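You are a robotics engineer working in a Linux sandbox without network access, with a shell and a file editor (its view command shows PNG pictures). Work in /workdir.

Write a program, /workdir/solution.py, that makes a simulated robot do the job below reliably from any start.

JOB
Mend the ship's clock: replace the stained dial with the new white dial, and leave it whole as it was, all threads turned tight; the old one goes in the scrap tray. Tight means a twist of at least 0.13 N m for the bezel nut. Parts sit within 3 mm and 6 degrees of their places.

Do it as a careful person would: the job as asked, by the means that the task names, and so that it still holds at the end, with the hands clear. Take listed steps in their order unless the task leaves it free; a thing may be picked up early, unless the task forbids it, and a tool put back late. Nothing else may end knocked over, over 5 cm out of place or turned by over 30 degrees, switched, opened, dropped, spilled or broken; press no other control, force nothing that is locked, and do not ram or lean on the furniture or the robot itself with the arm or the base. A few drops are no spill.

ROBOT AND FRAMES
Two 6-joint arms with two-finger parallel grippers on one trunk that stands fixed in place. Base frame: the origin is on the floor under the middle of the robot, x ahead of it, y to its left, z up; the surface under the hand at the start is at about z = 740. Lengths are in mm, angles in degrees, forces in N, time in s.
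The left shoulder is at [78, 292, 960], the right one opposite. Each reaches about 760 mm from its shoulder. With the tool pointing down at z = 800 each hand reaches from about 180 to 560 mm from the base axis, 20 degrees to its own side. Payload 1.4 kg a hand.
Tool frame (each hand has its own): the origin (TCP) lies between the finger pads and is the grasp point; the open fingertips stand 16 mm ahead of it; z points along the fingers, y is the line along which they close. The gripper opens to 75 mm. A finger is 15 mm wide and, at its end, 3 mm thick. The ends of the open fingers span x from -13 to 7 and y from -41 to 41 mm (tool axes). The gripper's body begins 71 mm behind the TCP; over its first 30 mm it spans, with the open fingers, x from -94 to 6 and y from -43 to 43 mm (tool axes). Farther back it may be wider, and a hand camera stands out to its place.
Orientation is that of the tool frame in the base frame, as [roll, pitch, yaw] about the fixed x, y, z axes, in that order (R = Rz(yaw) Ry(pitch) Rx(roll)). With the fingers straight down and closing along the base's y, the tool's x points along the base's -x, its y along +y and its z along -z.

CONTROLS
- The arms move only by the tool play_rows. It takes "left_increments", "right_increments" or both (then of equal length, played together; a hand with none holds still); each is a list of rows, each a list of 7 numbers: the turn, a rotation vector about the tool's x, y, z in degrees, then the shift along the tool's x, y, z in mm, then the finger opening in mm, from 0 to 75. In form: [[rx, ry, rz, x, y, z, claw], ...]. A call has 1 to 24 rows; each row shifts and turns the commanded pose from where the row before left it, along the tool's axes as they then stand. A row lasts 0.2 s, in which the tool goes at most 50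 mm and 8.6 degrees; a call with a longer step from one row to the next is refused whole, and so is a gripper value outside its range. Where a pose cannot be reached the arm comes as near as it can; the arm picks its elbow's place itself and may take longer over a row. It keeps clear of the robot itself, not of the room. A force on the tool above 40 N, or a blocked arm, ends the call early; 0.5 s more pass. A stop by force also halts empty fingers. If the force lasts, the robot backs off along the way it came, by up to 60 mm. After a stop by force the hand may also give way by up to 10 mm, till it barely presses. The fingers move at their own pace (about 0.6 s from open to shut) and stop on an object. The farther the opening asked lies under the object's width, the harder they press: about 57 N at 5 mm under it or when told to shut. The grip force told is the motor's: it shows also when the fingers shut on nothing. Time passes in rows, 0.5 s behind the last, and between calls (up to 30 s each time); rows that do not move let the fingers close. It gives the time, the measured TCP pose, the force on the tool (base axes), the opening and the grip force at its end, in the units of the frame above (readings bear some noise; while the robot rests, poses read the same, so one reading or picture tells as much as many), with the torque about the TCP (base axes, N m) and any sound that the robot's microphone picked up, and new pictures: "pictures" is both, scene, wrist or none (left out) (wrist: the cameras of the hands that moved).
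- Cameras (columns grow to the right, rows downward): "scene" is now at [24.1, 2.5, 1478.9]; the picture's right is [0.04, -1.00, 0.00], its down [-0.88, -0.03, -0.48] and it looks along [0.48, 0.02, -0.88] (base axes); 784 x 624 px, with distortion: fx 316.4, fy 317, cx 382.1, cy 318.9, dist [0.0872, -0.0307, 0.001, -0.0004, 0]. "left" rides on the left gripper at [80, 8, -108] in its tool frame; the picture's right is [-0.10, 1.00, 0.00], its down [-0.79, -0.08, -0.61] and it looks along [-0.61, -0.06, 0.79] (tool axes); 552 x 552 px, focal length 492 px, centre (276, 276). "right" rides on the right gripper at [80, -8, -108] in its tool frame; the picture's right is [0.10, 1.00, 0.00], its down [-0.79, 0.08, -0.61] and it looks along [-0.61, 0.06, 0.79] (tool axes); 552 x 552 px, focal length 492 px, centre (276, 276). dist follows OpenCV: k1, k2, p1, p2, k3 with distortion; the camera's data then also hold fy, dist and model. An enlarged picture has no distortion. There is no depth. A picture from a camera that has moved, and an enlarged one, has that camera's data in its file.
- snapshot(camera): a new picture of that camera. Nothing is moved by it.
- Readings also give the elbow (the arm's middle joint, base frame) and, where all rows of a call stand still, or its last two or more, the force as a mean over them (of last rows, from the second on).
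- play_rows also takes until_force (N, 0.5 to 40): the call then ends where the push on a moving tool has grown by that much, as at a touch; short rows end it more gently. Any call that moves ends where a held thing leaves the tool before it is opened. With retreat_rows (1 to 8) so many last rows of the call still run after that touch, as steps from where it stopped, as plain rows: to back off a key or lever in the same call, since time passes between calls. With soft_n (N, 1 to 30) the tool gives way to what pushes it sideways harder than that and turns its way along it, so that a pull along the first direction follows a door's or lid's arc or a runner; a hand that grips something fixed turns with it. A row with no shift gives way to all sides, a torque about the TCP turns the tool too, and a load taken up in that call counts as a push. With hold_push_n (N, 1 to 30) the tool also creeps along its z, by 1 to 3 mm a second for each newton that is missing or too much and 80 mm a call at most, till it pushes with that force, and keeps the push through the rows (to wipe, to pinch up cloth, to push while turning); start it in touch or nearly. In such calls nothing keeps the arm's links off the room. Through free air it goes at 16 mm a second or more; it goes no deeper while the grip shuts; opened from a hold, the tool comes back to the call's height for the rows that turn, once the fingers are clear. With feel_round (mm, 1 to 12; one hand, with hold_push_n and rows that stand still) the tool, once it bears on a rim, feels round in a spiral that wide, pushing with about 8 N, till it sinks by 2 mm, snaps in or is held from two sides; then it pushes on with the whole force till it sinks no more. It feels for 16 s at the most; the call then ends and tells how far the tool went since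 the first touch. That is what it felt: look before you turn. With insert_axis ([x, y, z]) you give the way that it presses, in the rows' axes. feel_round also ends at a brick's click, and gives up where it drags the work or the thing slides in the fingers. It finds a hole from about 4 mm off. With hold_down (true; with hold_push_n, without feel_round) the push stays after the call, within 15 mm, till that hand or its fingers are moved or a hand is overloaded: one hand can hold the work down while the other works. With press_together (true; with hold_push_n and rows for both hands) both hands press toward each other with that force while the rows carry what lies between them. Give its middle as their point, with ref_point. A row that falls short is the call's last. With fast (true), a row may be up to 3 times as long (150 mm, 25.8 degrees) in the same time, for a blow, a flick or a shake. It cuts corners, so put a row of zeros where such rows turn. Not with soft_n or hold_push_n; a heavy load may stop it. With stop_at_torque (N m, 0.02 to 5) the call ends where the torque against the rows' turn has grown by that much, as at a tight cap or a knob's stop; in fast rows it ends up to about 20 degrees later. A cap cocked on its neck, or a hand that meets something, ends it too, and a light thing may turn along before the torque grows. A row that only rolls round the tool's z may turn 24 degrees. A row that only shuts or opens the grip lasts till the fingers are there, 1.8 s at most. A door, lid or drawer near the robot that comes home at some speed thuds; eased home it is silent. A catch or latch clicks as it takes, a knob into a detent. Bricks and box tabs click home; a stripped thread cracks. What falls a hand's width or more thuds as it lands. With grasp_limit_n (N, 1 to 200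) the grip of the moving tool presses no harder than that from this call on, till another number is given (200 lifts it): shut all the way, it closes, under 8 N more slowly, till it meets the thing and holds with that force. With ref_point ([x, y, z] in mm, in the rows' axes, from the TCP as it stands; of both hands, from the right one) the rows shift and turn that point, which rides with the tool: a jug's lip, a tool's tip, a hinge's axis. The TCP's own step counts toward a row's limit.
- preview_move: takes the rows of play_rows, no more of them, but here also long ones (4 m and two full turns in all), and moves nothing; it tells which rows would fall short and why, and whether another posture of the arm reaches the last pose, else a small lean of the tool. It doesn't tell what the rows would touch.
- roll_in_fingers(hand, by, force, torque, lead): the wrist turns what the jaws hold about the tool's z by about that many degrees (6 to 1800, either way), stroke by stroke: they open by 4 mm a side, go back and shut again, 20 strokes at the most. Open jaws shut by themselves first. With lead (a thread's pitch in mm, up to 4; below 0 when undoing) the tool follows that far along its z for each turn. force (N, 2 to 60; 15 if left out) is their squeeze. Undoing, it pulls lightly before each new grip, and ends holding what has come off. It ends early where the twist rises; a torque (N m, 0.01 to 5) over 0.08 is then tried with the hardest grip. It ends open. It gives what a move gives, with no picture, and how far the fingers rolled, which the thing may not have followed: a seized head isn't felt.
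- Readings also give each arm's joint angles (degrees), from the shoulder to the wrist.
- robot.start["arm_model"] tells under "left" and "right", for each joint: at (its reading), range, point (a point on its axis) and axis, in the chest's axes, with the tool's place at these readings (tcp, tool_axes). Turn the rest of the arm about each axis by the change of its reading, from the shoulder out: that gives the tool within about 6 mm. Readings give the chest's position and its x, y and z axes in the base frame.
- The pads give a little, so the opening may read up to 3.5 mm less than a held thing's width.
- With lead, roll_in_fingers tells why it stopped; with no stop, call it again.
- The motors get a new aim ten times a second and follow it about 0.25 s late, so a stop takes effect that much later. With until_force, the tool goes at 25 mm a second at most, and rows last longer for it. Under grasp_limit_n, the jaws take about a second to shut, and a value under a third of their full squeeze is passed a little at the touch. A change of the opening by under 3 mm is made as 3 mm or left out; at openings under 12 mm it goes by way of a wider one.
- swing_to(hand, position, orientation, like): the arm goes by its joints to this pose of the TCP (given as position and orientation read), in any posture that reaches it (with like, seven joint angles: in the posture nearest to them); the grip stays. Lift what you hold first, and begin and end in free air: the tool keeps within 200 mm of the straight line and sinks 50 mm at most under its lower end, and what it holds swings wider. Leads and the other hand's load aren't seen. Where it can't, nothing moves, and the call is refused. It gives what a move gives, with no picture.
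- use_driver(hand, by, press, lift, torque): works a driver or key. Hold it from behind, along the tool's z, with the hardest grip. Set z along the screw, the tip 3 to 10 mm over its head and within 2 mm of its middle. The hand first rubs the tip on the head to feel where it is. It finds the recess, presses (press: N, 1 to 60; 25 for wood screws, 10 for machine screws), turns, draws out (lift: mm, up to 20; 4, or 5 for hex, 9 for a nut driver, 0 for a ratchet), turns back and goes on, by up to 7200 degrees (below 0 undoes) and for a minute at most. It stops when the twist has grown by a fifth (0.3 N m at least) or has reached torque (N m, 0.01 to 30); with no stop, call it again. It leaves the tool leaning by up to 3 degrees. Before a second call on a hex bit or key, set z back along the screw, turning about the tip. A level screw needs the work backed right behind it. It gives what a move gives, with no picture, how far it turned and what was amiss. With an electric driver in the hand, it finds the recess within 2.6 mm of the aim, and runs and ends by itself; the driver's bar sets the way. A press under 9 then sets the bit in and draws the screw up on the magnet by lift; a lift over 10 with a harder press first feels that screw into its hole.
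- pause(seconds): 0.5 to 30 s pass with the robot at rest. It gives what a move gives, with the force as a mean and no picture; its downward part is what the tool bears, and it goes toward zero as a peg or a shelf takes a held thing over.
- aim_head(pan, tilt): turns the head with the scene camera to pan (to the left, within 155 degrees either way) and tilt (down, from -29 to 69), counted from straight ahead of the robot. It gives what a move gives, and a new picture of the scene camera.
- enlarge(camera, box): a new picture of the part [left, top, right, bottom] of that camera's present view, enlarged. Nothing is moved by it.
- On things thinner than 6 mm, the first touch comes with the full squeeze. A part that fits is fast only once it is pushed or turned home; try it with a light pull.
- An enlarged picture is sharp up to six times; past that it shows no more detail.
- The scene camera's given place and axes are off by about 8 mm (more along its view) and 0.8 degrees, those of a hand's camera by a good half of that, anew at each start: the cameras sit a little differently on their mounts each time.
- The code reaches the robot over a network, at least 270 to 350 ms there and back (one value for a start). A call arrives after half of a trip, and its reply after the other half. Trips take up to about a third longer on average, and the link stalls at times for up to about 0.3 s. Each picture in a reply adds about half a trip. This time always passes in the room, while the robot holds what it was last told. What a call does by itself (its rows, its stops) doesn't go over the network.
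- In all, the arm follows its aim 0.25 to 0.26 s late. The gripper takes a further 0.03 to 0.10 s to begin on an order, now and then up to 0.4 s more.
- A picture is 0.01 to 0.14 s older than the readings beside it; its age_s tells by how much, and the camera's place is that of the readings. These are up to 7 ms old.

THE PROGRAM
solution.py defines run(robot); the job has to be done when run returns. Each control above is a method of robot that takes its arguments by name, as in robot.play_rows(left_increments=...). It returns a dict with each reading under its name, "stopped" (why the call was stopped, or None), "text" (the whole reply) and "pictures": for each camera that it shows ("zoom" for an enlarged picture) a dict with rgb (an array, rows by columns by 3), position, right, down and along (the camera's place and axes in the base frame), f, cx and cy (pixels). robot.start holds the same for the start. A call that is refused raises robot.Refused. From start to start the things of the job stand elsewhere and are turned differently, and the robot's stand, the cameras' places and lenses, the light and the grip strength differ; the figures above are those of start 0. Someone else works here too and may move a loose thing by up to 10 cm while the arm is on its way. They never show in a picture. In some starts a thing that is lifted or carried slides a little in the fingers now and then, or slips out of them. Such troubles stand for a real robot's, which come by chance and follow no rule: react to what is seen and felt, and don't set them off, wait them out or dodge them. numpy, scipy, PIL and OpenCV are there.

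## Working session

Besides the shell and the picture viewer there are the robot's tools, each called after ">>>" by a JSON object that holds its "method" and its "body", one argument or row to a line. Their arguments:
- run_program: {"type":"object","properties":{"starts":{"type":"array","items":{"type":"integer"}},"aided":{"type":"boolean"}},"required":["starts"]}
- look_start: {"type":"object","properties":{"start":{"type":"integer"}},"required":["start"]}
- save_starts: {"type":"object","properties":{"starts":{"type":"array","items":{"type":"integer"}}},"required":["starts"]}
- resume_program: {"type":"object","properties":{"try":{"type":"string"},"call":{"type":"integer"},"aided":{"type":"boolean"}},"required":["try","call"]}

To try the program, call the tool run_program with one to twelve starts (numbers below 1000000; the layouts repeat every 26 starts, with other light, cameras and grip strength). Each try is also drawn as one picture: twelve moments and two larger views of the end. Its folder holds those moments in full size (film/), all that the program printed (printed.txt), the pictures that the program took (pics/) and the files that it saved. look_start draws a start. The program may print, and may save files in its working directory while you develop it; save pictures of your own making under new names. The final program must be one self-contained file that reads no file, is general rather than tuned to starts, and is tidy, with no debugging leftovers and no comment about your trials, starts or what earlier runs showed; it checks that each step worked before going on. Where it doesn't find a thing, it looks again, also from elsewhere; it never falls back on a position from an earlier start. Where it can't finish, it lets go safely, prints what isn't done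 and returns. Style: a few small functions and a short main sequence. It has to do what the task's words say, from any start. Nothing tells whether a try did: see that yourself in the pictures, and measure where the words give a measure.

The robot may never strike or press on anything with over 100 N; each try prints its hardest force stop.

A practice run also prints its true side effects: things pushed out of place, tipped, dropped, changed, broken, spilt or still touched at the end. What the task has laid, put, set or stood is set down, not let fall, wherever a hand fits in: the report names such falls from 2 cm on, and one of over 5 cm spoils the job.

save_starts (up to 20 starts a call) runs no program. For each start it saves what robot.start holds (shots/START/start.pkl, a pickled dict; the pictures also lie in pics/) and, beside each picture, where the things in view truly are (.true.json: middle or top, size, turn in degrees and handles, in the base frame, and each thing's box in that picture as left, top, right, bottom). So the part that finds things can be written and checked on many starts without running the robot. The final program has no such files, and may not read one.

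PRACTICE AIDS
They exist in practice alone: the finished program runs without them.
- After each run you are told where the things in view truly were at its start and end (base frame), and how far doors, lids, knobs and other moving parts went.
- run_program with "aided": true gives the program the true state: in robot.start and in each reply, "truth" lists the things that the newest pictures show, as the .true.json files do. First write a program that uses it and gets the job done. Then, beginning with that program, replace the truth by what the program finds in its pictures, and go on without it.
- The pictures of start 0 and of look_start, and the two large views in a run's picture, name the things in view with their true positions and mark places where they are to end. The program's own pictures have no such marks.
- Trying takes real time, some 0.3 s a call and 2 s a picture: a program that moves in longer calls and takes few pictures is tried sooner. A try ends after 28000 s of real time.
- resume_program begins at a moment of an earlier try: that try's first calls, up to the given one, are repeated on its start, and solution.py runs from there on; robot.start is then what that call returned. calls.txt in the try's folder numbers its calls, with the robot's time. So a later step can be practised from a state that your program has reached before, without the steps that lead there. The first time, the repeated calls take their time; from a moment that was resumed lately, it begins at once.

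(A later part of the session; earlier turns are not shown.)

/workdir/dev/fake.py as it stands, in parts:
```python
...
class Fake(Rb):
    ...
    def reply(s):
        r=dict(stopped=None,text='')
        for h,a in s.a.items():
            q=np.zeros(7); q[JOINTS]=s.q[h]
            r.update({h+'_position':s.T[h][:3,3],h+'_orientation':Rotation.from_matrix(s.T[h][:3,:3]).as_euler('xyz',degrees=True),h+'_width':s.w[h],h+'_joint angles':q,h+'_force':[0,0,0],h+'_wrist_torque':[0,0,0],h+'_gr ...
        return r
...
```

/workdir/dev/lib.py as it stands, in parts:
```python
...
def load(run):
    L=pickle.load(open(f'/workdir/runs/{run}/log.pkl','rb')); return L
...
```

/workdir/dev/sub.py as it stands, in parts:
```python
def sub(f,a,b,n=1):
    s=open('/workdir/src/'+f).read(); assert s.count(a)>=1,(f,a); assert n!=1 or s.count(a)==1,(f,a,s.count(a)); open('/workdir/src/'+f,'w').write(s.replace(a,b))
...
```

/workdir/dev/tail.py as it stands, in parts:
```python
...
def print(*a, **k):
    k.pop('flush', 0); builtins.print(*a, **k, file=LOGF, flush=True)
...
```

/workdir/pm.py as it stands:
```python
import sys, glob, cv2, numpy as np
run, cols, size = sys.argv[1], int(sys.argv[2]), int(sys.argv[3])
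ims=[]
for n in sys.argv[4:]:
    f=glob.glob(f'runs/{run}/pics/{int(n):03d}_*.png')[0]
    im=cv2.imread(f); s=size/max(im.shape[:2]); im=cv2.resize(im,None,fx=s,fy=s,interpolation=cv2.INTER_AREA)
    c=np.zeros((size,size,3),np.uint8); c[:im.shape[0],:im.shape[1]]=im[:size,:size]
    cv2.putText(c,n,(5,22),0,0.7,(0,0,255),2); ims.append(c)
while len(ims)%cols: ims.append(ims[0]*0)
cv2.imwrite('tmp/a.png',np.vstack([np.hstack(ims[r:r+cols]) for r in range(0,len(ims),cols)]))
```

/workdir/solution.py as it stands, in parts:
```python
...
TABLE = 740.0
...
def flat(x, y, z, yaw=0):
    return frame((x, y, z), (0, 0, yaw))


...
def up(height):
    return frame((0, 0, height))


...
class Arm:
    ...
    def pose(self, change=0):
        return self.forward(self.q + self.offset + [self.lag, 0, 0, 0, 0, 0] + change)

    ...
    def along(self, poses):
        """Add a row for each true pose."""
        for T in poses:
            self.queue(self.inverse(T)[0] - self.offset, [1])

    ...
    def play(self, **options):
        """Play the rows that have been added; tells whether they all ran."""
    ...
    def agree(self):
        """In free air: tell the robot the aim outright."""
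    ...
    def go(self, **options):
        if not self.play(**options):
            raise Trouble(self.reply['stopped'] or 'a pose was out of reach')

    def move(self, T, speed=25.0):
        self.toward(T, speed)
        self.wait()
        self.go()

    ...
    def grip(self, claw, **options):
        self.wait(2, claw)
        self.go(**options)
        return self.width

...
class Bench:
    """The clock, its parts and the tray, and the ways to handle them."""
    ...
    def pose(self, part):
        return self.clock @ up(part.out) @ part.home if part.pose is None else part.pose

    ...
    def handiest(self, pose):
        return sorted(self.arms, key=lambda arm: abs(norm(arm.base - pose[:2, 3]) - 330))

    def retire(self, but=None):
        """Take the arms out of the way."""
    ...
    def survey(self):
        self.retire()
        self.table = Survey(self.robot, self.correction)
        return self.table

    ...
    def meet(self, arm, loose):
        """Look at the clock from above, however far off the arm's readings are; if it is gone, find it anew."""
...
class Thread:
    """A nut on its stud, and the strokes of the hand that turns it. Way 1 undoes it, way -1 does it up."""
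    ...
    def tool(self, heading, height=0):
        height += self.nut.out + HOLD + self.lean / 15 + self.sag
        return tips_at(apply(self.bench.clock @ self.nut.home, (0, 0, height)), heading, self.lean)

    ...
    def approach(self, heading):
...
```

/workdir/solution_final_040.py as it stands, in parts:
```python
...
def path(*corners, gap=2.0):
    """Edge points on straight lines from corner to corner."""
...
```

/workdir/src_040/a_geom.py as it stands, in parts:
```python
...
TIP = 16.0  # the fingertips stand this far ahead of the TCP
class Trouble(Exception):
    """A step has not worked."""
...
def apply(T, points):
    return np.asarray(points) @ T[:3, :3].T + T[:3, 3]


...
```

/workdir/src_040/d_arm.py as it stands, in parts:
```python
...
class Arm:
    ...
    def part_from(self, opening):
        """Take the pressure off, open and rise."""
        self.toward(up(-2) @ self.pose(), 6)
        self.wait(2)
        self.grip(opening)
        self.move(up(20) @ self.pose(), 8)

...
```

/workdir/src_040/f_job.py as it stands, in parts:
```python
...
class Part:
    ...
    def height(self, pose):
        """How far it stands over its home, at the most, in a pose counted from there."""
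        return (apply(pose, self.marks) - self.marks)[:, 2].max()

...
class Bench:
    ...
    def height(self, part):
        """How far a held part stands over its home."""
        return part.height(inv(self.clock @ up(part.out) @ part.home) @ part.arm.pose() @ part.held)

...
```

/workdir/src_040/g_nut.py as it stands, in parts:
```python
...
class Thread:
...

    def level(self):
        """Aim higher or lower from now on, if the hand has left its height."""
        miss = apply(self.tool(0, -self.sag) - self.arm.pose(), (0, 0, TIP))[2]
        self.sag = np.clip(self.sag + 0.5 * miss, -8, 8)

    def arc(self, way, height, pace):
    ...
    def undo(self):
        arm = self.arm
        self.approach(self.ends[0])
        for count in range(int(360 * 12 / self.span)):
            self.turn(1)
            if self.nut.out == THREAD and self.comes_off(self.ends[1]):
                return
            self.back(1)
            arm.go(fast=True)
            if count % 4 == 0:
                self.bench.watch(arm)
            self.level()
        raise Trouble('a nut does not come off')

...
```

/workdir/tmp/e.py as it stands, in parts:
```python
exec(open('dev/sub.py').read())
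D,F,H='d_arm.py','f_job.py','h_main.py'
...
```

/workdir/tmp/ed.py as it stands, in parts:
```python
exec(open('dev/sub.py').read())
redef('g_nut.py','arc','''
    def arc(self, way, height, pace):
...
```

```bash
cd /workdir && cat > dev/x13.py <<'E'

# ======== probe: twist each nut of a finished clock, in small steps
import pickle
START = 177
class Late:
    def __init__(s, robot):
        s.robot, s.Refused = robot, robot.Refused
        s.start = dict(pickle.load(open('/workdir/shots/%d/start.pkl' % START, 'rb')))
        r = robot.pause(seconds=0.5)
        s.start.update({k: v for k, v in r.items() if k != 'pictures'})
        s.start['pictures'] = {c: robot.snapshot(camera=c)['pictures'][c] for c in ('left', 'right')}
    def __getattr__(s, name):
        return getattr(s.robot, name)
def run(robot):
    T = robot.snapshot(camera='scene')['truth']
    late = Late(robot)
    bench = Bench(late)
    for arm in bench.arms:
        arm.agree()
    c = np.mean([x['centre'] for x in T if x['name'] == 'bezel nut'], 0)
    bench.clock = flat(c[0], c[1], TABLE, [x for x in T if x['name'] == 'clock case'][0]['yaw'])
    bench.old.pose = flat(*[x for x in T if x['name'] == 'stained dial'][0]['centre'][:2], TABLE)
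    bench.tray.pose = bench.old.pose
    bench.survey()
    for arm in bench.handiest(bench.clock):
        bench.meet(arm, (0.5, 0.5))
    for nut in bench.nuts:
        th = Thread(bench, nut); arm = th.arm
        at = bench.pose(nut)[:2, 3]
        def yaw():
            t = robot.snapshot(camera=arm.side)['truth']
            n = [x['yaw'] for x in t if x['name'] == 'bezel nut' and norm(np.array(x['centre'][:2]) - at) < 20]
            return n[0] if n else None
        first = th.ends[1]
        th.approach(first)
        y0 = yaw()
        arm.along(th.tool(first - a) for a in (3, 6, 9, 12, 12)); arm.go()
        free = arm.reply[arm.side + '_wrist_torque'][2]
        arm.grip(0)
        out = []
        for a in range(13, 40):
            arm.along([th.tool(first - a)] * 2); arm.play()
            tz = arm.reply[arm.side + '_wrist_torque'][2]
            out.append((a - 12, round(tz - free, 2), yaw()))
            if abs(tz - free) > 0.22:
                break
        print('nut', at.round(), arm.side, 'yaw before', y0, 'free', free, '(turn, twist over free, nut yaw):', out)
        arm.grip(nut.opening)
        arm.move(up(25) @ arm.pose(), 8)
    bench.retire()
E
cat src/[a-y]_*.py dev/x13.py > solution.py; tail -1 runs/041_start177/calls.txt; tail -1 runs/041_start173/calls.txt; python pm.py 041_start177 4 340 523 557 572 591 623 656 670 692
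```

```text
691 2013.7 s play_rows
571 1545.5 s play_rows
```

View /workdir/tmp/a.png

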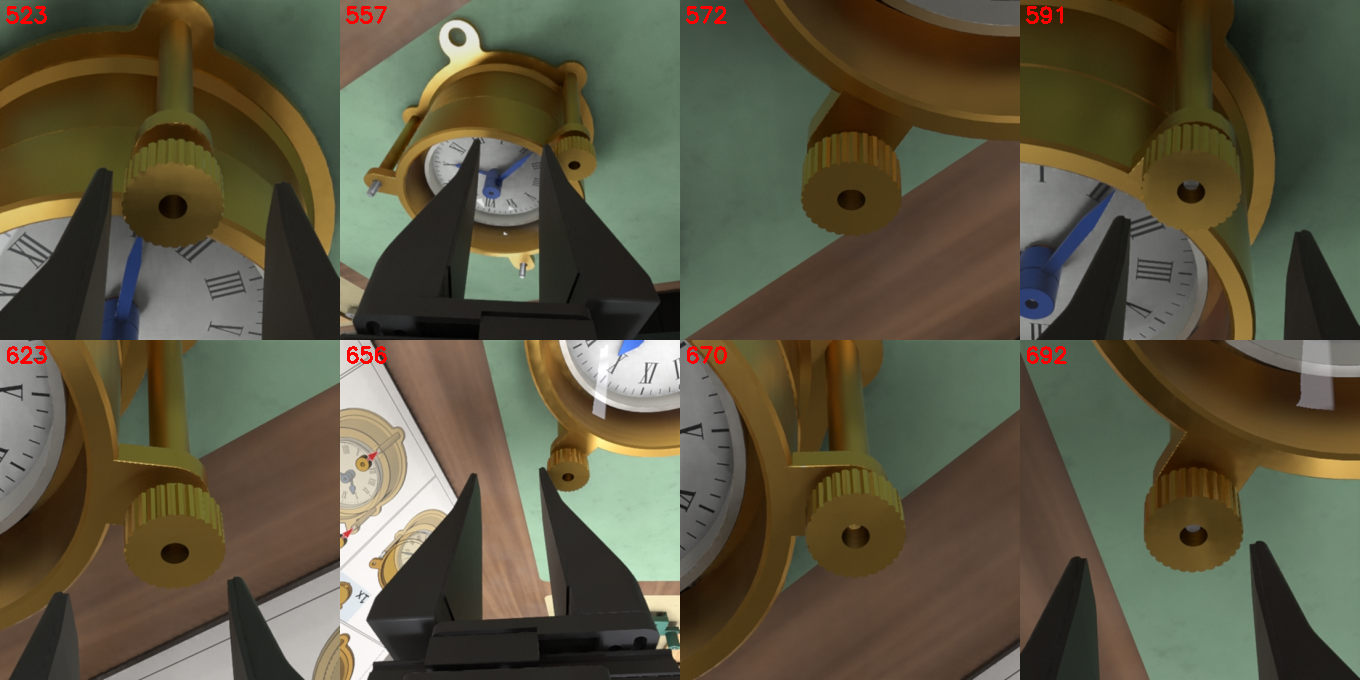

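>>> {"method": "resume_program", "body": {
  "try": "041_start177",
  "call": 691,
  "aided": true
}}

```text
start 177: the program ran to its end; ended at 2125 s after 65 calls; force stops 0; side effects: none; picture: runs/043_start177/film.png
truly, at the start (base frame, mm): clock case middle [452.0, 8.0, 783.0], turned -100.0 degrees; white dial middle [241.0, 155.0, 745.0], turned -107.0 degrees; glazed bezel middle [437.0, 11.0, 800.0], turned -100.0 degrees; hour hand middle [454.0, 17.0, 792.0], turned -100.0 degrees; minute hand middle [452.0, -6.0, 800.0], turned -100.0 degrees; bezel nut middle [471.0, -58.0, 822.0], turned -100.0 degrees; bezel nut middle [493.0, 63.0, 822.0], turned -100.0 degrees; bezel nut middle [377.0, 22.0, 822.0], turned -100.0 degrees; stained dial middle [449.0, 9.0, 789.0], turned -100.0 degrees; scrap tray top [430.0, -232.0, 744.0], turned -90.0 degrees; scrap tray middle [430.0, -232.0, 748.0], turned -90.0 degrees; ship clock leaflet middle [704.0, 29.0, 873.0], turned -87.0 degrees
truly, at the end (base frame, mm): clock case middle [452.0, 8.0, 783.0], turned -101.0 degrees; white dial middle [448.0, 9.0, 789.0], turned -100.0 degrees; glazed bezel middle [437.0, 11.0, 800.0], turned -101.0 degrees; hour hand middle [454.0, 16.0, 792.0], turned -101.0 degrees; minute hand middle [452.0, -7.0, 800.0], turned -100.0 degrees; bezel nut middle [470.0, -58.0, 822.0], turned 136.0 degrees; bezel nut middle [493.0, 63.0, 822.0], turned 82.0 degrees; bezel nut middle [377.0, 23.0, 822.0], turned 34.0 degrees; stained dial middle [439.0, -241.0, 749.0], turned -75.0 degrees; scrap tray top [430.0, -232.0, 744.0], turned -90.0 degrees; red lock knob middle [288.0, 472.0, 746.0], turned -90.0 degrees; steel clamp nut middle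 [230.0, 472.0, 747.0], turned -90.0 degrees; rest saddle middle [366.0, 474.0, 759.0], turned -90.0 degrees; tail runner middle [300.0, 582.0, 766.0], turned -90.0 degrees; tailstock middle [458.0, 469.0, 780.0], turned -90.0 degrees; scrap tray middle [430.0, -232.0, 748.0], turned -90.0 degrees
nut [470. -58.] right yaw before 137.0 free 0.02 (turn, twist over free, nut yaw): [(1, 0.16, 136.0), (2, 0.2, 136.0), (3, 0.36, 136.0)]
nut [493.  63.] left yaw before 83.0 free 0.02 (turn, twist over free, nut yaw): [(1, 0.06, 83.0), (2, 0.19, 83.0), (3, 0.28, 82.0)]
nut [377.  23.] left yaw before 34.0 free -0.02 (turn, twist over free, nut yaw): [(1, 0.19, 34.0), (2, 0.31, 34.0)]
```

```bash
cd /workdir && python pm.py 041_start177 6 260 528 533 540 546 551 557 627 633 640 646 651 656 727 733 739 744 754; python - <<'E'
import json,glob
for n in (525,528,533,540,546,551,557,625,627,633,640,646,651,656,725,727,733,739,744):
    f=glob.glob(f'/workdir/runs/041_start177/pics/{n:03d}_*.json')[0]; j=json.load(open(f))
    print(n,f[-10:],{k:j[k] for k in j if k in('position','along','time_s')})
E
sed -n 465,530p runs/041_start177/calls.txt | tr '\n' ';'
```

```text
525 right.json {'position': [554.4, -109.6, 973.2], 'along': [-0.6008, 0.3378, -0.7244]}
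528 right.json {'position': [554.0, -103.9, 958.6], 'along': [-0.6026, 0.3352, -0.7242]}
533 right.json {'position': [555.8, -104.9, 945.0], 'along': [-0.5994, 0.3471, -0.7213]}
540 right.json {'position': [563.0, -90.4, 942.9], 'along': [-0.5651, 0.3894, -0.7273]}
546 right.json {'position': [563.0, -90.2, 941.0], 'along': [-0.5655, 0.3891, -0.7272]}
551 right.json {'position': [559.5, -86.2, 937.6], 'along': [-0.5802, 0.3873, -0.7164]}
557 right.json {'position': [561.4, -89.7, 939.4], 'along': [-0.5715, 0.3899, -0.7221]}
625 _left.json {'position': [466.8, -48.7, 968.3], 'along': [0.1843, 0.7291, -0.6592]}
627 _left.json {'position': [469.3, -45.3, 948.3], 'along': [0.1709, 0.7351, -0.6561]}
633 _left.json {'position': [466.0, -50.0, 939.9], 'along': [0.1894, 0.73, -0.6567]}
640 _left.json {'position': [485.4, -37.7, 928.4], 'along': [0.2197, 0.7606, -0.6109]}
646 _left.json {'position': [486.1, -46.0, 930.2], 'along': [0.2327, 0.7408, -0.6301]}
651 _left.json {'position': [484.9, -44.0, 932.5], 'along': [0.2343, 0.7394, -0.6313]}
656 _left.json {'position': [483.8, -45.7, 935.8], 'along': [0.2382, 0.7296, -0.6411]}
725 _left.json {'position': [333.2, -56.8, 980.3], 'along': [0.3129, 0.5478, -0.7759]}
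727 _left.json {'position': [335.4, -54.9, 964.2], 'along': [0.2978, 0.5436, -0.7847]}
733 _left.json {'position': [337.2, -57.0, 949.6], 'along': [0.2927, 0.539, -0.7898]}
739 _left.json {'position': [336.7, -57.9, 947.8], 'along': [0.295, 0.5344, -0.7921]}
744 _left.json {'position': [338.8, -56.7, 946.5], 'along': [0.2915, 0.5396, -0.7898]}
465 1159.9 s play_rows;466 1161.5 s play_rows;467 1161.9 s snapshot;468 1163.8 s enlarge;469 1168.4 s play_rows;470 1168.7 s snapshot;471 1172.4 s play_rows;472 1172.7 s snapshot;473 1176.5 s play_rows;474 1178.3 s play_rows;475 1186.5 s play_rows;476 1189.5 s play_rows;477 1189.9 s snapshot;478 1199.0 s play_rows;479 1203.7 s play_rows;480 1212.7 s play_rows;481 1217.0 s play_rows;482 1225.1 s play_rows;483 1233.2 s play_rows;484 1233.6 s snapshot;485 1243.2 s play_rows;486 1251.5 s play_rows;487 1260.0 s play_rows;488 1268.5 s play_rows;489 1268.9 s snapshot;490 1279.4 s play_rows;491 1287.3 s play_rows;492 1295.9 s play_rows;493 1304.7 s play_rows;494 1305.0 s snapshot;495 1315.3 s play_rows;496 1323.5 s play_rows;497 1331.2 s play_rows;498 1339.1 s play_rows;499 1339.4 s snapshot;500 1349.9 s play_rows;501 1353.5 s play_rows;502 1357.0 s play_rows;503 1358.5 s play_rows;504 1365.0 s play_rows;505 1368.3 s play_rows;506 1371.3 s play_rows;507 1376.6 s play_rows;508 1380.7 s play_rows;509 1381.0 s snapshot;510 1381.7 s snapshot;511 1384.9 s play_rows;512 1385.2 s snapshot;513 1386.0 s enlarge;514 1392.2 s play_rows;515 1397.5 s play_rows;516 1397.8 s snapshot;517 1401.5 s play_rows;518 1401.8 s snapshot;519 1405.6 s play_rows;520 1407.4 s play_rows;521 1414.8 s play_rows;522 1415.1 s snapshot;523 1423.7 s play_rows;524 1430.6 s play_rows;525 1434.4 s play_rows;526 1437.9 s play_rows;527 1439.3 s play_rows;528 1441.5 s play_rows;529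 1444.9 s play_rows;530 1446.6 s play_rows;
```

View /workdir/tmp/a.png

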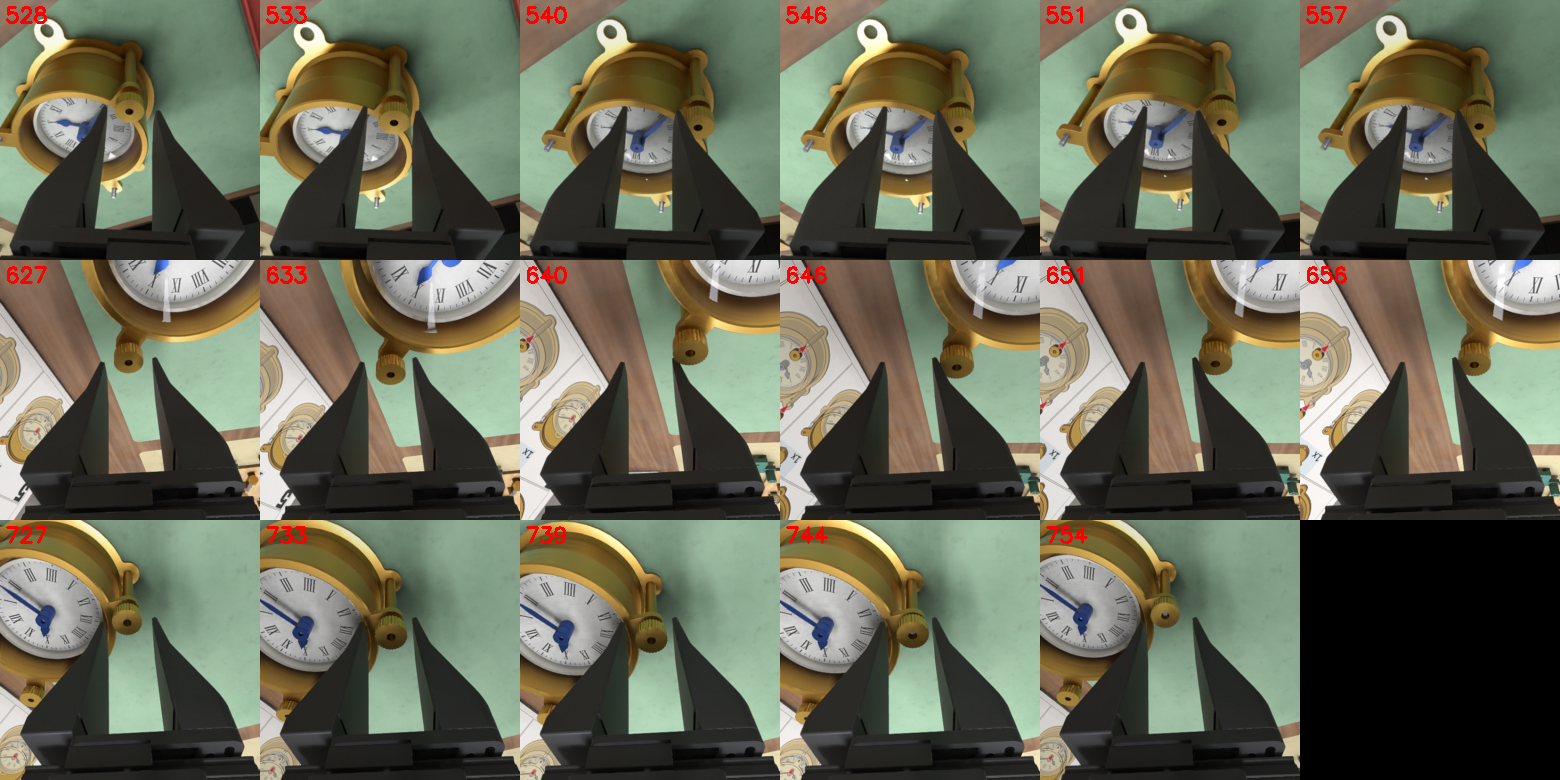

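```bash
cd /workdir && cat > solution.py <<'E'
def run(robot):
    print(robot.start['text'])
E
```

```text
(no output)
```

>>> {"method": "resume_program", "body": {
  "try": "041_start177",
  "call": 478
}}

```text
start 177: the program ran to its end; ended at 1199 s after 0 calls; force stops 0; side effects: none; picture: runs/044_start177/film.png
truly, at the start (base frame, mm): clock case middle [452.0, 8.0, 783.0], turned -100.0 degrees; white dial middle [241.0, 155.0, 745.0], turned -107.0 degrees; glazed bezel middle [437.0, 11.0, 800.0], turned -100.0 degrees; hour hand middle [454.0, 17.0, 792.0], turned -100.0 degrees; minute hand middle [452.0, -6.0, 800.0], turned -100.0 degrees; bezel nut middle [471.0, -58.0, 822.0], turned -100.0 degrees; bezel nut middle [493.0, 63.0, 822.0], turned -100.0 degrees; bezel nut middle [377.0, 22.0, 822.0], turned -100.0 degrees; stained dial middle [449.0, 9.0, 789.0], turned -100.0 degrees; scrap tray top [430.0, -232.0, 744.0], turned -90.0 degrees; scrap tray middle [430.0, -232.0, 748.0], turned -90.0 degrees; ship clock leaflet middle [704.0, 29.0, 873.0], turned -87.0 degrees
truly, at the end (base frame, mm): clock case middle [452.0, 9.0, 783.0], turned -100.0 degrees; white dial middle [448.0, 9.0, 789.0], turned -100.0 degrees; glazed bezel middle [437.0, 11.0, 800.0], turned -100.0 degrees; hour hand middle [453.0, 17.0, 792.0], turned -101.0 degrees; minute hand middle [451.0, -6.0, 800.0], turned -99.0 degrees; bezel nut middle [470.0, -57.0, 826.0], turned 121.0 degrees; bezel nut middle [357.0, 96.0, 746.0], turned 97.0 degrees; bezel nut middle [327.0, 22.0, 746.0], turned 19.0 degrees; stained dial middle [439.0, -241.0, 749.0], turned -75.0 degrees; scrap tray top [430.0, -232.0, 744.0], turned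 -90.0 degrees; scrap tray middle [430.0, -232.0, 748.0], turned -90.0 degrees; ship clock leaflet middle [704.0, 29.0, 873.0], turned -87.0 degrees; red lock knob middle [288.0, 472.0, 746.0], turned -90.0 degrees; steel clamp nut middle [230.0, 472.0, 747.0], turned -90.0 degrees; rest saddle middle [366.0, 474.0, 759.0], turned -90.0 degrees; tail runner middle [300.0, 582.0, 766.0], turned -90.0 degrees
time_s: 1199.0
left_position: [281.3, 365.7, 989.4]
left_orientation: [179.7, 0.5, 178.3]
left_force: [0.2, 0.1, 1.0]
left_wrist_torque: [0.03, 0.01, 0.01]
left_width: 17.6
left_grip_force: 0.0
left_joint angles: [-13.5, -0.4, 0.0, 102.8, 77.0, 90.2, -15.2]
left_elbow: [78.0, 303.9, 1224.1]
right_position: [472.7, -67.7, 844.8]
right_orientation: [-178.1, 6.0, 144.4]
right_force: [-6.8, -4.5, -1.8]
right_wrist_torque: [0.01, -0.01, -0.08]
right_width: 29.9
right_grip_force: 0.1
right_joint angles: [26.9, 55.4, 0.0, 53.1, 70.4, 96.2, 62.5]
right_elbow: [272.0, -193.0, 1110.1]
right joints allow a turn about the tool's z of: [50.0, -190.0]
chest position: [0.1, -0.1, 960.0]
chest axes: [[1.0, 0.0, 0.0], [0.0, 1.0, 0.0], [0.0, 0.0, 1.0]]
head pan, tilt: [-0.1, 55.1]
```

>>> {"method": "resume_program", "body": {
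  "try": "041_start177",
  "call": 480
}}

```text
start 177: the program ran to its end; ended at 1213 s after 0 calls; force stops 0; side effects: none; picture: runs/045_start177/film.png
truly, at the start (base frame, mm): clock case middle [452.0, 8.0, 783.0], turned -100.0 degrees; white dial middle [241.0, 155.0, 745.0], turned -107.0 degrees; glazed bezel middle [437.0, 11.0, 800.0], turned -100.0 degrees; hour hand middle [454.0, 17.0, 792.0], turned -100.0 degrees; minute hand middle [452.0, -6.0, 800.0], turned -100.0 degrees; bezel nut middle [471.0, -58.0, 822.0], turned -100.0 degrees; bezel nut middle [493.0, 63.0, 822.0], turned -100.0 degrees; bezel nut middle [377.0, 22.0, 822.0], turned -100.0 degrees; stained dial middle [449.0, 9.0, 789.0], turned -100.0 degrees; scrap tray top [430.0, -232.0, 744.0], turned -90.0 degrees; scrap tray middle [430.0, -232.0, 748.0], turned -90.0 degrees; ship clock leaflet middle [704.0, 29.0, 873.0], turned -87.0 degrees
truly, at the end (base frame, mm): clock case middle [452.0, 9.0, 783.0], turned -100.0 degrees; white dial middle [448.0, 9.0, 789.0], turned -100.0 degrees; glazed bezel middle [437.0, 11.0, 800.0], turned -100.0 degrees; hour hand middle [453.0, 17.0, 792.0], turned -101.0 degrees; minute hand middle [451.0, -6.0, 800.0], turned -99.0 degrees; bezel nut middle [470.0, -57.0, 826.0], turned 89.0 degrees; bezel nut middle [357.0, 96.0, 746.0], turned 97.0 degrees; bezel nut middle [327.0, 22.0, 746.0], turned 19.0 degrees; stained dial middle [439.0, -241.0, 749.0], turned -75.0 degrees; scrap tray top [430.0, -232.0, 744.0], turned -90.0 degrees; scrap tray middle [430.0, -232.0, 748.0], turned -90.0 degrees; ship clock leaflet middle [704.0, 29.0, 873.0], turned -87.0 degrees; red lock knob middle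 [288.0, 472.0, 746.0], turned -90.0 degrees; steel clamp nut middle [230.0, 472.0, 747.0], turned -90.0 degrees; rest saddle middle [366.0, 474.0, 759.0], turned -90.0 degrees; tail runner middle [300.0, 582.0, 766.0], turned -90.0 degrees
time_s: 1212.7
left_position: [281.1, 365.9, 989.5]
left_orientation: [179.7, 0.5, 178.3]
left_force: [0.4, 0.1, 1.1]
left_wrist_torque: [0.03, 0.01, 0.02]
left_width: 17.6
left_grip_force: 0.0
left_joint angles: [-13.6, -0.4, 0.0, 102.8, 77.0, 90.2, -15.2]
left_elbow: [78.0, 303.9, 1224.1]
right_position: [472.6, -67.8, 841.9]
right_orientation: [-178.0, 6.5, 144.6]
right_force: [-7.9, -5.9, -1.4]
right_wrist_torque: [0.05, -0.03, -0.08]
right_width: 29.9
right_grip_force: 0.1
right_joint angles: [27.0, 55.3, 0.0, 54.0, 69.5, 96.7, 62.5]
right_elbow: [271.0, -192.0, 1110.1]
right joints allow a turn about the tool's z of: [50.0, -190.0]
chest position: [0.1, -0.1, 960.0]
chest axes: [[1.0, 0.0, 0.0], [0.0, 1.0, 0.0], [0.0, 0.0, 1.0]]
head pan, tilt: [-0.1, 55.1]
```

```bash
cd /workdir && cp solution_final_040.py solution.py; grep -h "^   \[" runs/0[23]*/log.txt | sed -E 's/[-0-9.]+/N/g' | cut -c1-230 | sort | uniq -c | sort -rn | head -30
```

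```text
    965    [N play_rows] stops so far: N, the hardest at N N
    386    [N play_rows] stops so far: N
    233    [N play_rows] heard: pop
    225    [N play_rows] stopped in row N (left hand): the torque grew by the amount asked; the commanded pose is now the measured one
    183    [N play_rows] heard: snap
     34    [N play_rows] stopped in row N (right hand): the torque grew by the amount asked; the commanded pose is now the measured one
     31    [N play_rows] heard: thud
     28    [N play_rows] stopped in row N (left hand): the held thing left the tool; the commanded pose is now the measured one
     14    [N play_rows] stops so far: N, the hardest at N N | stopped in row N (left hand): the torque grew by the amount asked; the commanded pose is now the measured one
      7    [N play_rows] stops so far: N, the hardest at N N | stopped in row N (right hand): the torque grew by the amount asked; the commanded pose is now the measured one
      7    [N play_rows] stops so far: N | stopped in row N (left hand): the arm was blocked (hand on something outside); the commanded pose is now the measured one
      7    [N play_rows] left hand out of reach, approached as far as the arm can: row N (row N: the arm would meet the robot's body; short by N mm and N degrees)
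      6    [N play_rows] stopped in row N (right hand): the held thing left the tool; the commanded pose is now the measured one
      5    [N play_rows] stops so far: N, the hardest at N N | stopped in row N (left hand): the force on the tool passed its limit at N N (the readings are from after the stop); the commanded pose is now the measured one
      5    [N play_rows] left hand out of reach, approached as far as the arm can: row N (row N: joint N at its end (N is at the shoulder); short by N mm and N degrees)
      5    [N play_rows] heard: snap | stops so far: N, the hardest at N N
      4    [N play_rows] stops so far: N, the hardest at N N | stopped in row N (right hand): the force on the tool passed its limit at N N (the readings are from after the stop); the commanded pose is now the measured one
      4    [N play_rows] right hand out of reach, approached as far as the arm can: row N (row N: the arm would meet the robot's body; short by N mm and N degrees)
      3    [N play_rows] heard: pop | stops so far: N, the hardest at N N
      2    [N play_rows] stops so far: N, the hardest at N N | stopped in row N (left hand): the held thing left the tool; the commanded pose is now the measured one
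      2    [N play_rows] stops so far: N | stopped in row N (left hand): the arm was blocked; the commanded pose is now the measured one
      2    [N play_rows] heard: thud, thud, thud
      1    [N swing_to] stops so far: N, the hardest at N N
      1    [N play_rows] the right upper arm leant on something, up to N N
      1    [N play_rows] stops so far: N | stopped in row N (right hand): the arm was blocked (hand on something outside); the commanded pose is now the measured one
      1    [N play_rows] right hand out of reach, approached as far as the arm can: row N (row N: the arm would meet the robot's body; short by N mm and N degrees) | stops so far: N, the hardest at N N
      1    [N play_rows] left hand out of reach, approached as far as the arm can: row N (row N: the arm would meet the robot's body; short by N mm and N degrees) | stops so far: N, the hardest at N N
      1    [N play_rows] left hand out of reach, approached as far as the arm can: row N (row N: the arm can't take that pose from this posture; short by N mm and N degrees) | stops so far: N, the hardest at N N | stopped in row N (left h
      1    [N play_rows] heard: thud | stopped in row N (left hand): the held thing left the tool; the commanded pose is now the measured one
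      1    [N play_rows] heard: snap, snap
```

```bash
cd /workdir && cmp solution.py solution_final_040.py && echo "solution.py is the tested final build" && python - <<'E'
import json,glob,os,numpy as np
# shift of the hand camera between consecutive looks within a run of nut strokes
allj=[]
for r in sorted(glob.glob('runs/03[67]_*')+glob.glob('runs/04[01]_*')):
    fs=sorted(glob.glob(r+'/pics/*.json'),key=lambda f:int(os.path.basename(f).split('_')[0]))
    seq=[(int(os.path.basename(f).split('_')[0]),os.path.basename(f).split('_')[1][:-5],json.load(open(f))) for f in fs]
    for (n0,c0,a),(n1,c1,b) in zip(seq,seq[1:]):
        if c0==c1 and c0 in('left','right') and 5<=n1-n0<=9 and np.dot(a['along'],b['along'])>0.99 and abs(a['position'][2]-b['position'][2])<14:
            d=np.linalg.norm(np.subtract(a['position'],b['position'])[:2]); allj.append((d,r[5:],n0,n1))
d=np.array([x[0] for x in allj]); print(len(d),np.percentile(d,[50,90,99]).round(1))
for x in sorted(allj,reverse=True)[:16]: print(round(x[0],1),*x[1:])
E
```

```text
solution.py is the tested final build
728 [1.4 2.9 5.7]
23.0 041_start177 633 640
22.7 037_start150 504 511
16.2 041_start177 533 540
8.3 041_start177 640 646
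6.7 037_start146 476 481
6.5 036_start133 370 377
6.2 037_start151 441 449
5.7 041_start177 627 633
5.6 037_start150 511 516
5.3 041_start177 546 551
5.0 041_start173 86 92
5.0 036_start133 332 341
4.9 040_start159 371 379
4.9 037_start152 74 81
4.8 036_start136 106 111
4.8 036_start139 451 456
```

```bash
cd /workdir && ls runs/041_start174/pics | grep png | sed 's/.png//' | awk -F_ '$1>400 && $1<720' | tr '\n' ' '; sed -n 253,314p src/f_job.py
```

```text
401_zoom 402_left 405_zoom 406_left 410_zoom 411_left 415_zoom 416_left 418_zoom 419_left 421_zoom 422_left 424_zoom 425_left 429_zoom 430_left 433_zoom 434_left 438_zoom 439_left 441_zoom 442_left 444_zoom 445_left 447_zoom 448_left 452_zoom 453_left 456_zoom 457_left 460_zoom 461_left 465_zoom 466_left 468_zoom 469_left 472_zoom 473_left 475_zoom 476_left 479_zoom 480_left 483_zoom 484_left 495_zoom 497_zoom 499_zoom 502_zoom 504_zoom 511_zoom 513_zoom 514_left 516_zoom 517_left 519_zoom 520_left 523_zoom 524_left 527_zoom 528_left 531_zoom 532_left 536_zoom 537_left 539_zoom 540_left 542_zoom 543_left 546_zoom 547_left 550_zoom 551_left 554_zoom 555_left 559_zoom 560_left 562_zoom 563_left 565_zoom 566_left 568_zoom 569_left 573_zoom 574_left 577_zoom 578_left 581_zoom 582_left 586_zoom 587_left 589_zoom 590_left 592_zoom 593_left 595_zoom 596_left 600_zoom 601_left 604_zoom 605_left 608_zoom 609_left 618_left 619_left 622_zoom 624_zoom 628_zoom 630_zoom 632_zoom 635_zoom 637_zoom 639_zoom 642_zoom 644_zoom 650_zoom 652_zoom 653_left 655_zoom 656_left 658_zoom 659_left 661_zoom 663_left 666_zoom 667_left 670_zoom 671_left 675_zoom 676_left 678_zoom 679_left 681_zoom 682_left 684_zoom 685_left 688_zoom 689_left 693_zoom 694_left 697_zoom 698_left 701_left 702_zoom 704_zoom 707_zoom 709_zoom 711_zoom 717_zoom 719_zoom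         quality, pose = max([usual] + others, key=lambda result: result[0])
        if quality > 0.55:
            self.found(arm, part, view, pose, 180)
            part.astray = pose is not usual[1] and (tilt_of(pose) > 5 or pose[2, 3] > TABLE + 12)
        return quality * (quality > 0.55)

    def gauge(self, arm, part):
        """Look at a part that lies in the clock; returns its pose counted from its home, or None if it is not there."""
        home = self.clock @ part.home
        view = self.view_of(arm, part, home, 8)
        quality, pose = arm.find(view, part, home, (1, 4, 1.5, 20), 4, part.turns(6), (0, 3, 6, 9))
        if quality < 0.55 or norm(pose[:2, 3] - home[:2, 3]) > 4:
            return None
        self.found(arm, part, view, pose, 20)
        off, part.pose, part.astray = inv(home) @ part.pose, None, False
        part.out = float(np.clip(off[2, 3], 0, THREAD)) if part in self.nuts else 0.0
        return off

    def inspect(self, part):
        """Look at how a part sits in the fingers; if the fit is poor, try whether it has slid or tilted."""
        arm = part.arm
        guess = arm.pose() @ part.held
        view = self.view_of(arm, part, guess, 8)
        loose, heights = ((2, 0.1, 1.5, 12), (0,)) if part.small else ((2, 1.5, 4, 6), (0, -3, 3))
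        quality, pose = arm.find(view, part, guess, loose, 6, part.turns(6, guess), heights)
        if quality < 0.55:
            slid = arm.find(view, part, guess, (4, 3, 8, 12), 10, part.turns(2), (-8, -4, 0, 4), range(-12, 13, 6))
            quality, pose = slid if slid[0] > quality + 0.1 else (quality, pose)
        if not part.gripped() or (quality < 0.45 and not part.tumbled()):
            raise Trouble(f'the {part.name} is not in the fingers')
        self.found(arm, part, view, pose, 20)
        part.held = inv(arm.pose()) @ part.pose

    def visit(self, part, place):
        """Bring a hand to where its camera has the freest view of a place, and spot a thing from there."""
        load = next((other for other in self.parts if other.arm), None)
        aside, stands = frame((0, 1.3 * load.held[1, 3] if load else 0, 0)), []
        spread = [flat(*(place[:2, 3] + polar(25, a)), TABLE) for a in (0, 90, 180, 270)]
        for turn, arm in product((0, 45, -45, 80, -80), [load.arm] if load else self.handiest(place)):
            heading = arm.outward(place[:, 3]) + turn
            tool = arm.aloft(tips_at((*(place[:2, 3] - polar(40, heading)), SAFE), heading, 10) @ aside)
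            if arm.room(tool) > 1 and not self.table.hit_by(apply(tool, hand_points(75))):
                seen = np.mean([self.in_sight(tool @ arm.mount, part, T) for T in spread]) if part.small else 1
                stands.append((seen - 0.01 * len(stands), arm, tool))
        if not stands:
            return 0
        _, arm, tool = max(stands, key=lambda stand: stand[0])
        self.retire(arm)
        arm.claw = 0 if load else 75
        arm.travel(tool)
        return self.spot(arm, part, place)

    def strays(self, part, last):
        """The places near a lost part's last one where the scene camera sees something unknown."""
        known = sum((near(other.pose, other.size + 12) for other in self.loose(part)), self.clutter | near(self.clock, 85))
        places = [flat(*PLAN[blob].mean(0)) for blob in blobs(self.survey().things & ~known & near(last, 300))
                  if part.small or blob.sum() * CELL ** 2 > 1200]
        yield from sorted(places, key=lambda place: norm((place - last)[:2, 3]))[:4]

    def in_clock(self, part):
        """Look for a part at its home; tells whether it is there."""
        arm = self.handiest(self.clock)[0]
```

```bash
cd /workdir && python pm.py 041_start174 5 310 402 411 419 425 434 448 457 461 484 514 524 532 555 609 653 659 671 685 698 701
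```

```text
(no output)
```

View /workdir/tmp/a.png

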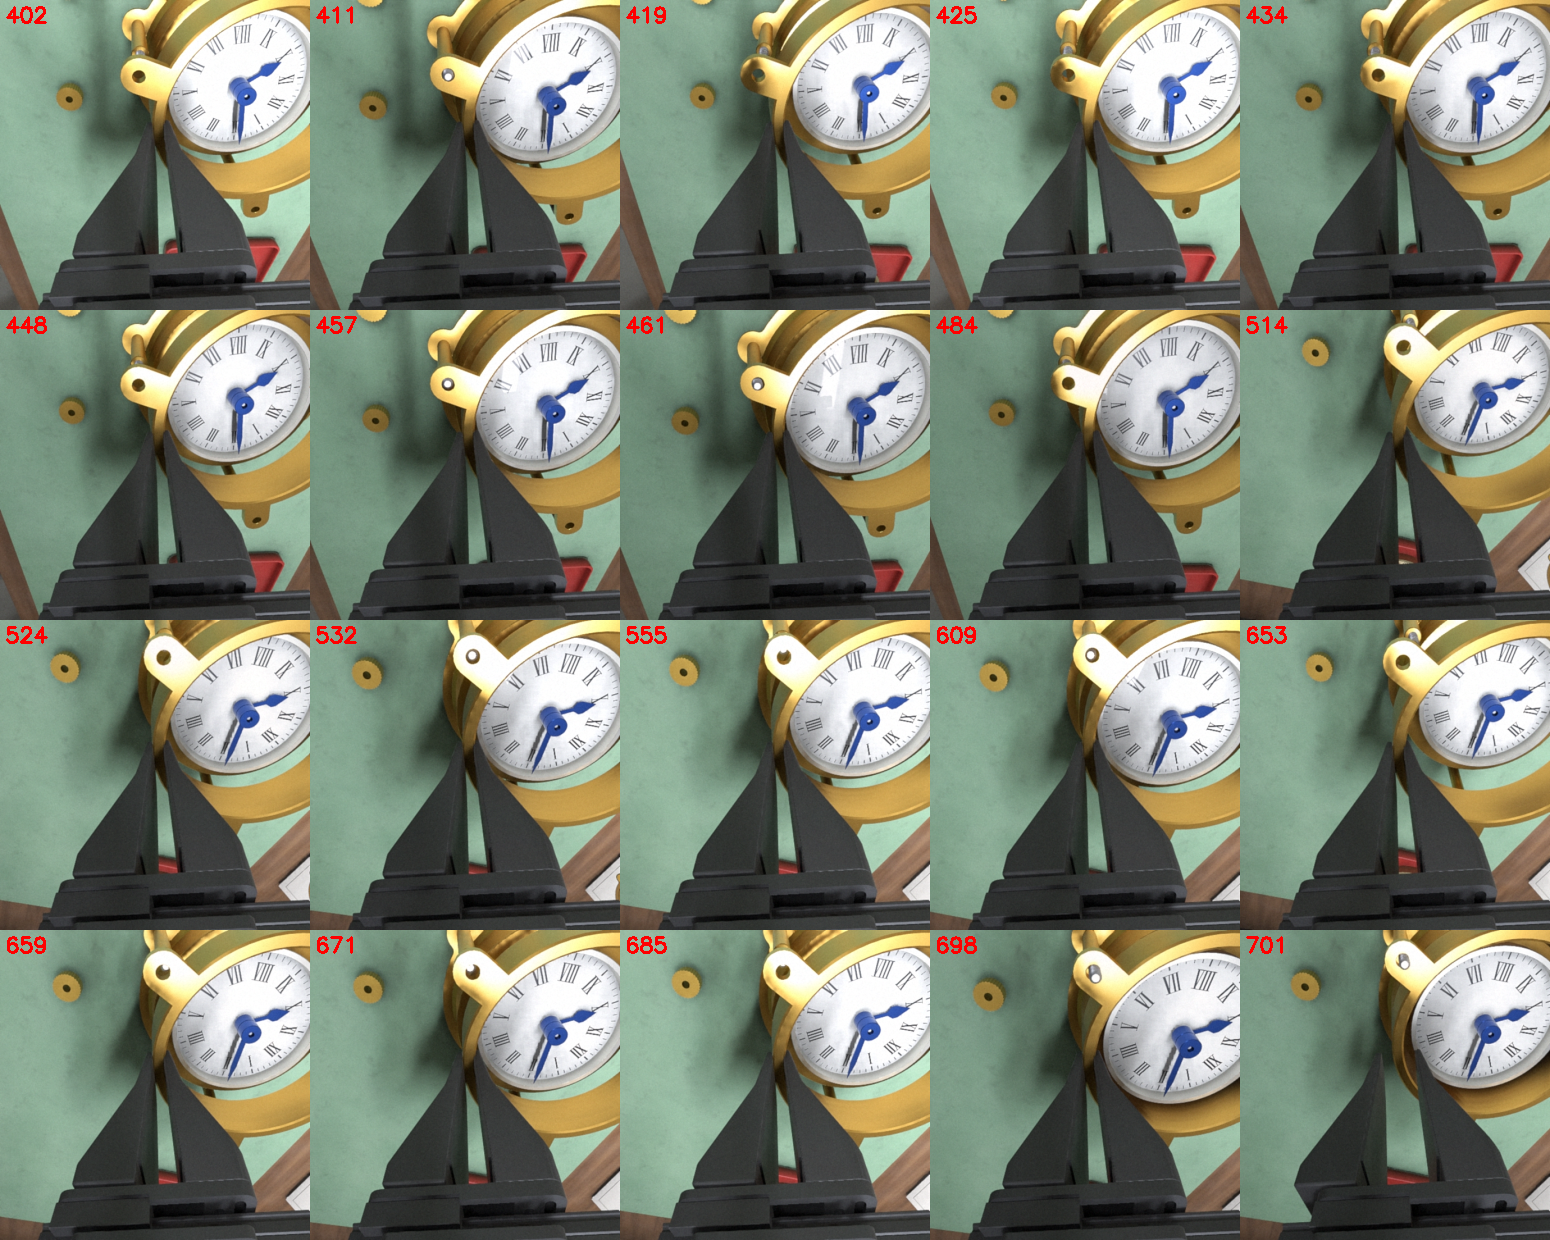

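```bash
cd /workdir && cat dev/sub.py && cat dev/x2.py | head -60 && python - <<'E'
exec(open('dev/sub.py').read())
sub('g_nut.py','''    def level(self):
        """Aim higher or lower from now on, if the hand has left its height."""
        miss = apply(self.tool(0, -self.sag) - self.arm.pose(), (0, 0, TIP))[2]
        self.sag = np.clip(self.sag + 0.5 * miss, -8, 8)
''','''    def keep_on(self, heading):
        """After a stroke: make up for the hand's sag; if a finger has passed outside the nut, come down round it anew."""
        miss = apply(self.tool(0, -self.sag) - self.arm.pose(), (0, 0, TIP))
        self.sag = np.clip(self.sag + 0.5 * miss[2], -8, 8)
        if norm(miss[:2]) > 14:
            self.arm.part_from(self.nut.opening)
            self.approach(heading)
''')
sub('g_nut.py','''            self.level()
        raise Trouble('a nut does not come off')''','''            self.keep_on(self.ends[0])
        raise Trouble('a nut does not come off')''')
sub('g_nut.py','''            self.level()
        raise Trouble('a nut does not come tight')''','''            self.keep_on(self.ends[1])
        raise Trouble('a nut does not come tight')''')
E
diff src_040/g_nut.py src/g_nut.py; grep -n "level" src/*.py dev/x2.py
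```

```text
def sub(f,a,b,n=1):
    s=open('/workdir/src/'+f).read(); assert s.count(a)>=1,(f,a); assert n!=1 or s.count(a)==1,(f,a,s.count(a)); open('/workdir/src/'+f,'w').write(s.replace(a,b))
def redef(f,name,new):
    """replace a whole def (method or function)"""
    import re
    s=open('/workdir/src/'+f).read(); m=list(re.finditer(r'^( *)def %s\('%name,s,re.M)); assert len(m)==1,(name,len(m)); m=m[0]
    e=re.compile(r'\n\n+(?= {0,%d}\S)'%len(m.group(1))).search(s,m.end()); end=e.start()+1 if e else len(s.rstrip('\n'))+1
    open('/workdir/src/'+f,'w').write(s[:m.start()]+new.lstrip('\n')+s[end:])
def tr(*n): say(REC.true(*n))
def rel(part):
    return unframe(inv(B.clock @ up(part.out) @ part.home) @ part.arm.pose() @ part.held)
def trace(cls, *names):
    for name in names:
        def wrapf(f, name=name):
            def g(self, *a, **k):
                r = f(self, *a, **k)
                part = next((x for x in a if isinstance(x, Part)), getattr(self, 'nut', None))
                arm = next((x for x in a if isinstance(x, Arm)), None) or getattr(self, 'arm', None) or (part and part.arm)
                tag = name + ' ' + (part.name if part else '') + (' -> %s' % (unframe(r) if isinstance(r, np.ndarray) else r,) if name in ('gauge', 'visit', 'tighten', 'comes_off', 'lower', 'touch_down') else '')
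                if part and part.arm: tag += ' rel%s h=%.1f' % (rel(part), B.height(part))
                st(arm, tag) if arm else say(tag)
                return r
            return g
        setattr(cls, name, wrapf(getattr(cls, name)))
trace(Bench, 'take', 'lift', 'release', 'hover', 'lower', 'press', 'gauge', 'visit', 'guide')
trace(Thread, 'approach', 'comes_off', 'tighten')
_play = Arm.play
def play(self, **k):
    import sys
    n = len(self.rows); ok = _play(self, **k); f = sys._getframe(2); caller = f.f_code.co_name
    if caller in ('lift', 'press'): p = next(p for p in B.parts if p.arm is self); say('  %s rows %d' % (caller, n), rel(p), 'h=%.1f' % B.height(p), 'F', self.reply[self.side+'_force'])
    elif caller == 'touch_down': st(self, '  touch')
    elif k.get('stop_at_torque') or k.get('fast'): say('  stroke', ok, apply(self.pose(), (0, 0, TIP))-(0, 0, TABLE), '%.0f' % heading_of(self.pose()), self.width, self.reply['stopped'] or '')
    return ok
Arm.play = play
def state(b):
    return dict(parts=[(p.pose, p.out) for p in (*b.parts, b.tray)], b={k: getattr(b, k) for k in ('clock', 'correction', 'clutter')},
                arms=[{k: v for k, v in vars(a).items() if k not in ('robot', 'lens', 'reply')} for a in b.arms], berth=b.berth and b.berth[2],
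                table={k: v for k, v in vars(b.table).items() if k != 'view'})
_attempt = attempt; STEP = 0; STATES = {}
def attempt(b, step, part):
    global STEP
    STATES[REC.n] = (STEP, state(b)); pickle.dump(STATES, open('states.pkl', 'wb'))
    say('STEP', STEP, step.__name__, part.name); _attempt(b, step, part); STEP += 1
    say('DONE', [x for x in REC.true(part.name, 'case')], unframe(b.pose(part)))
def setup(robot):
    global B, STEP
    if 'RESUME' in globals():
        run_, n = RESUME; now = robot.start; robot.start = pickle.load(open('/workdir/runs/%s/log.pkl' % run_, 'rb'))[0]
        b = B = Bench(robot); SS = pickle.load(open('/workdir/runs/%s/states.pkl' % run_, 'rb')); k = max(x for x in SS if x <= n); STEP, S = SS[k]
        for p, (p.pose, p.out) in zip((*b.parts, b.tray), S['parts']): pass
        vars(b).update(S['b']); b.berth = (0, 0, S['berth']) if S['berth'] is not None else None
        for a, d in zip(b.arms, S['arms']):
            vars(a).update(d)
            if k != n: a.note(now); a.aim = a.read
        b.table = Survey.__new__(Survey); vars(b.table).update(S['table'])
    else:
        b = B = Bench(robot); look_round(b); say('begun', unframe(b.clock), [a.offset for a in b.arms]); tr('case', 'white')
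    return b
def main(robot):
    b = setup(robot)
    try:
        for step, part in job(b)[STEP:]: attempt(b, step, part)
        say('ALL DONE'); builtins.print('ALL DONE')
    except Trouble as e: say('GAVE UP', e); builtins.print('GAVE UP', e); b.let_go()
    b.retire()
_seek = Bench.seek
def seek(b, part):
28,31c28,34
<     def level(self):
<         """Aim higher or lower from now on, if the hand has left its height."""
<         miss = apply(self.tool(0, -self.sag) - self.arm.pose(), (0, 0, TIP))[2]
<         self.sag = np.clip(self.sag + 0.5 * miss, -8, 8)
---
>     def keep_on(self, heading):
>         """After a stroke: make up for the hand's sag; if a finger has passed outside the nut, come down round it anew."""
>         miss = apply(self.tool(0, -self.sag) - self.arm.pose(), (0, 0, TIP))
>         self.sag = np.clip(self.sag + 0.5 * miss[2], -8, 8)
>         if norm(miss[:2]) > 14:
>             self.arm.part_from(self.nut.opening)
>             self.approach(heading)
83c86
<             self.level()
---
>             self.keep_on(self.ends[0])
96c99
<             self.level()
---
>             self.keep_on(self.ends[1])
src/b_shapes.py:4:    """Edge points (place and direction) on a level circle."""
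src/d_arm.py:266:        """Fit a thing that lies level near place (give or take loose: mm, degrees), and the joint offsets with it.
src/f_job.py:66:        """Whether it is down, square and level, in a pose counted from its home."""
```

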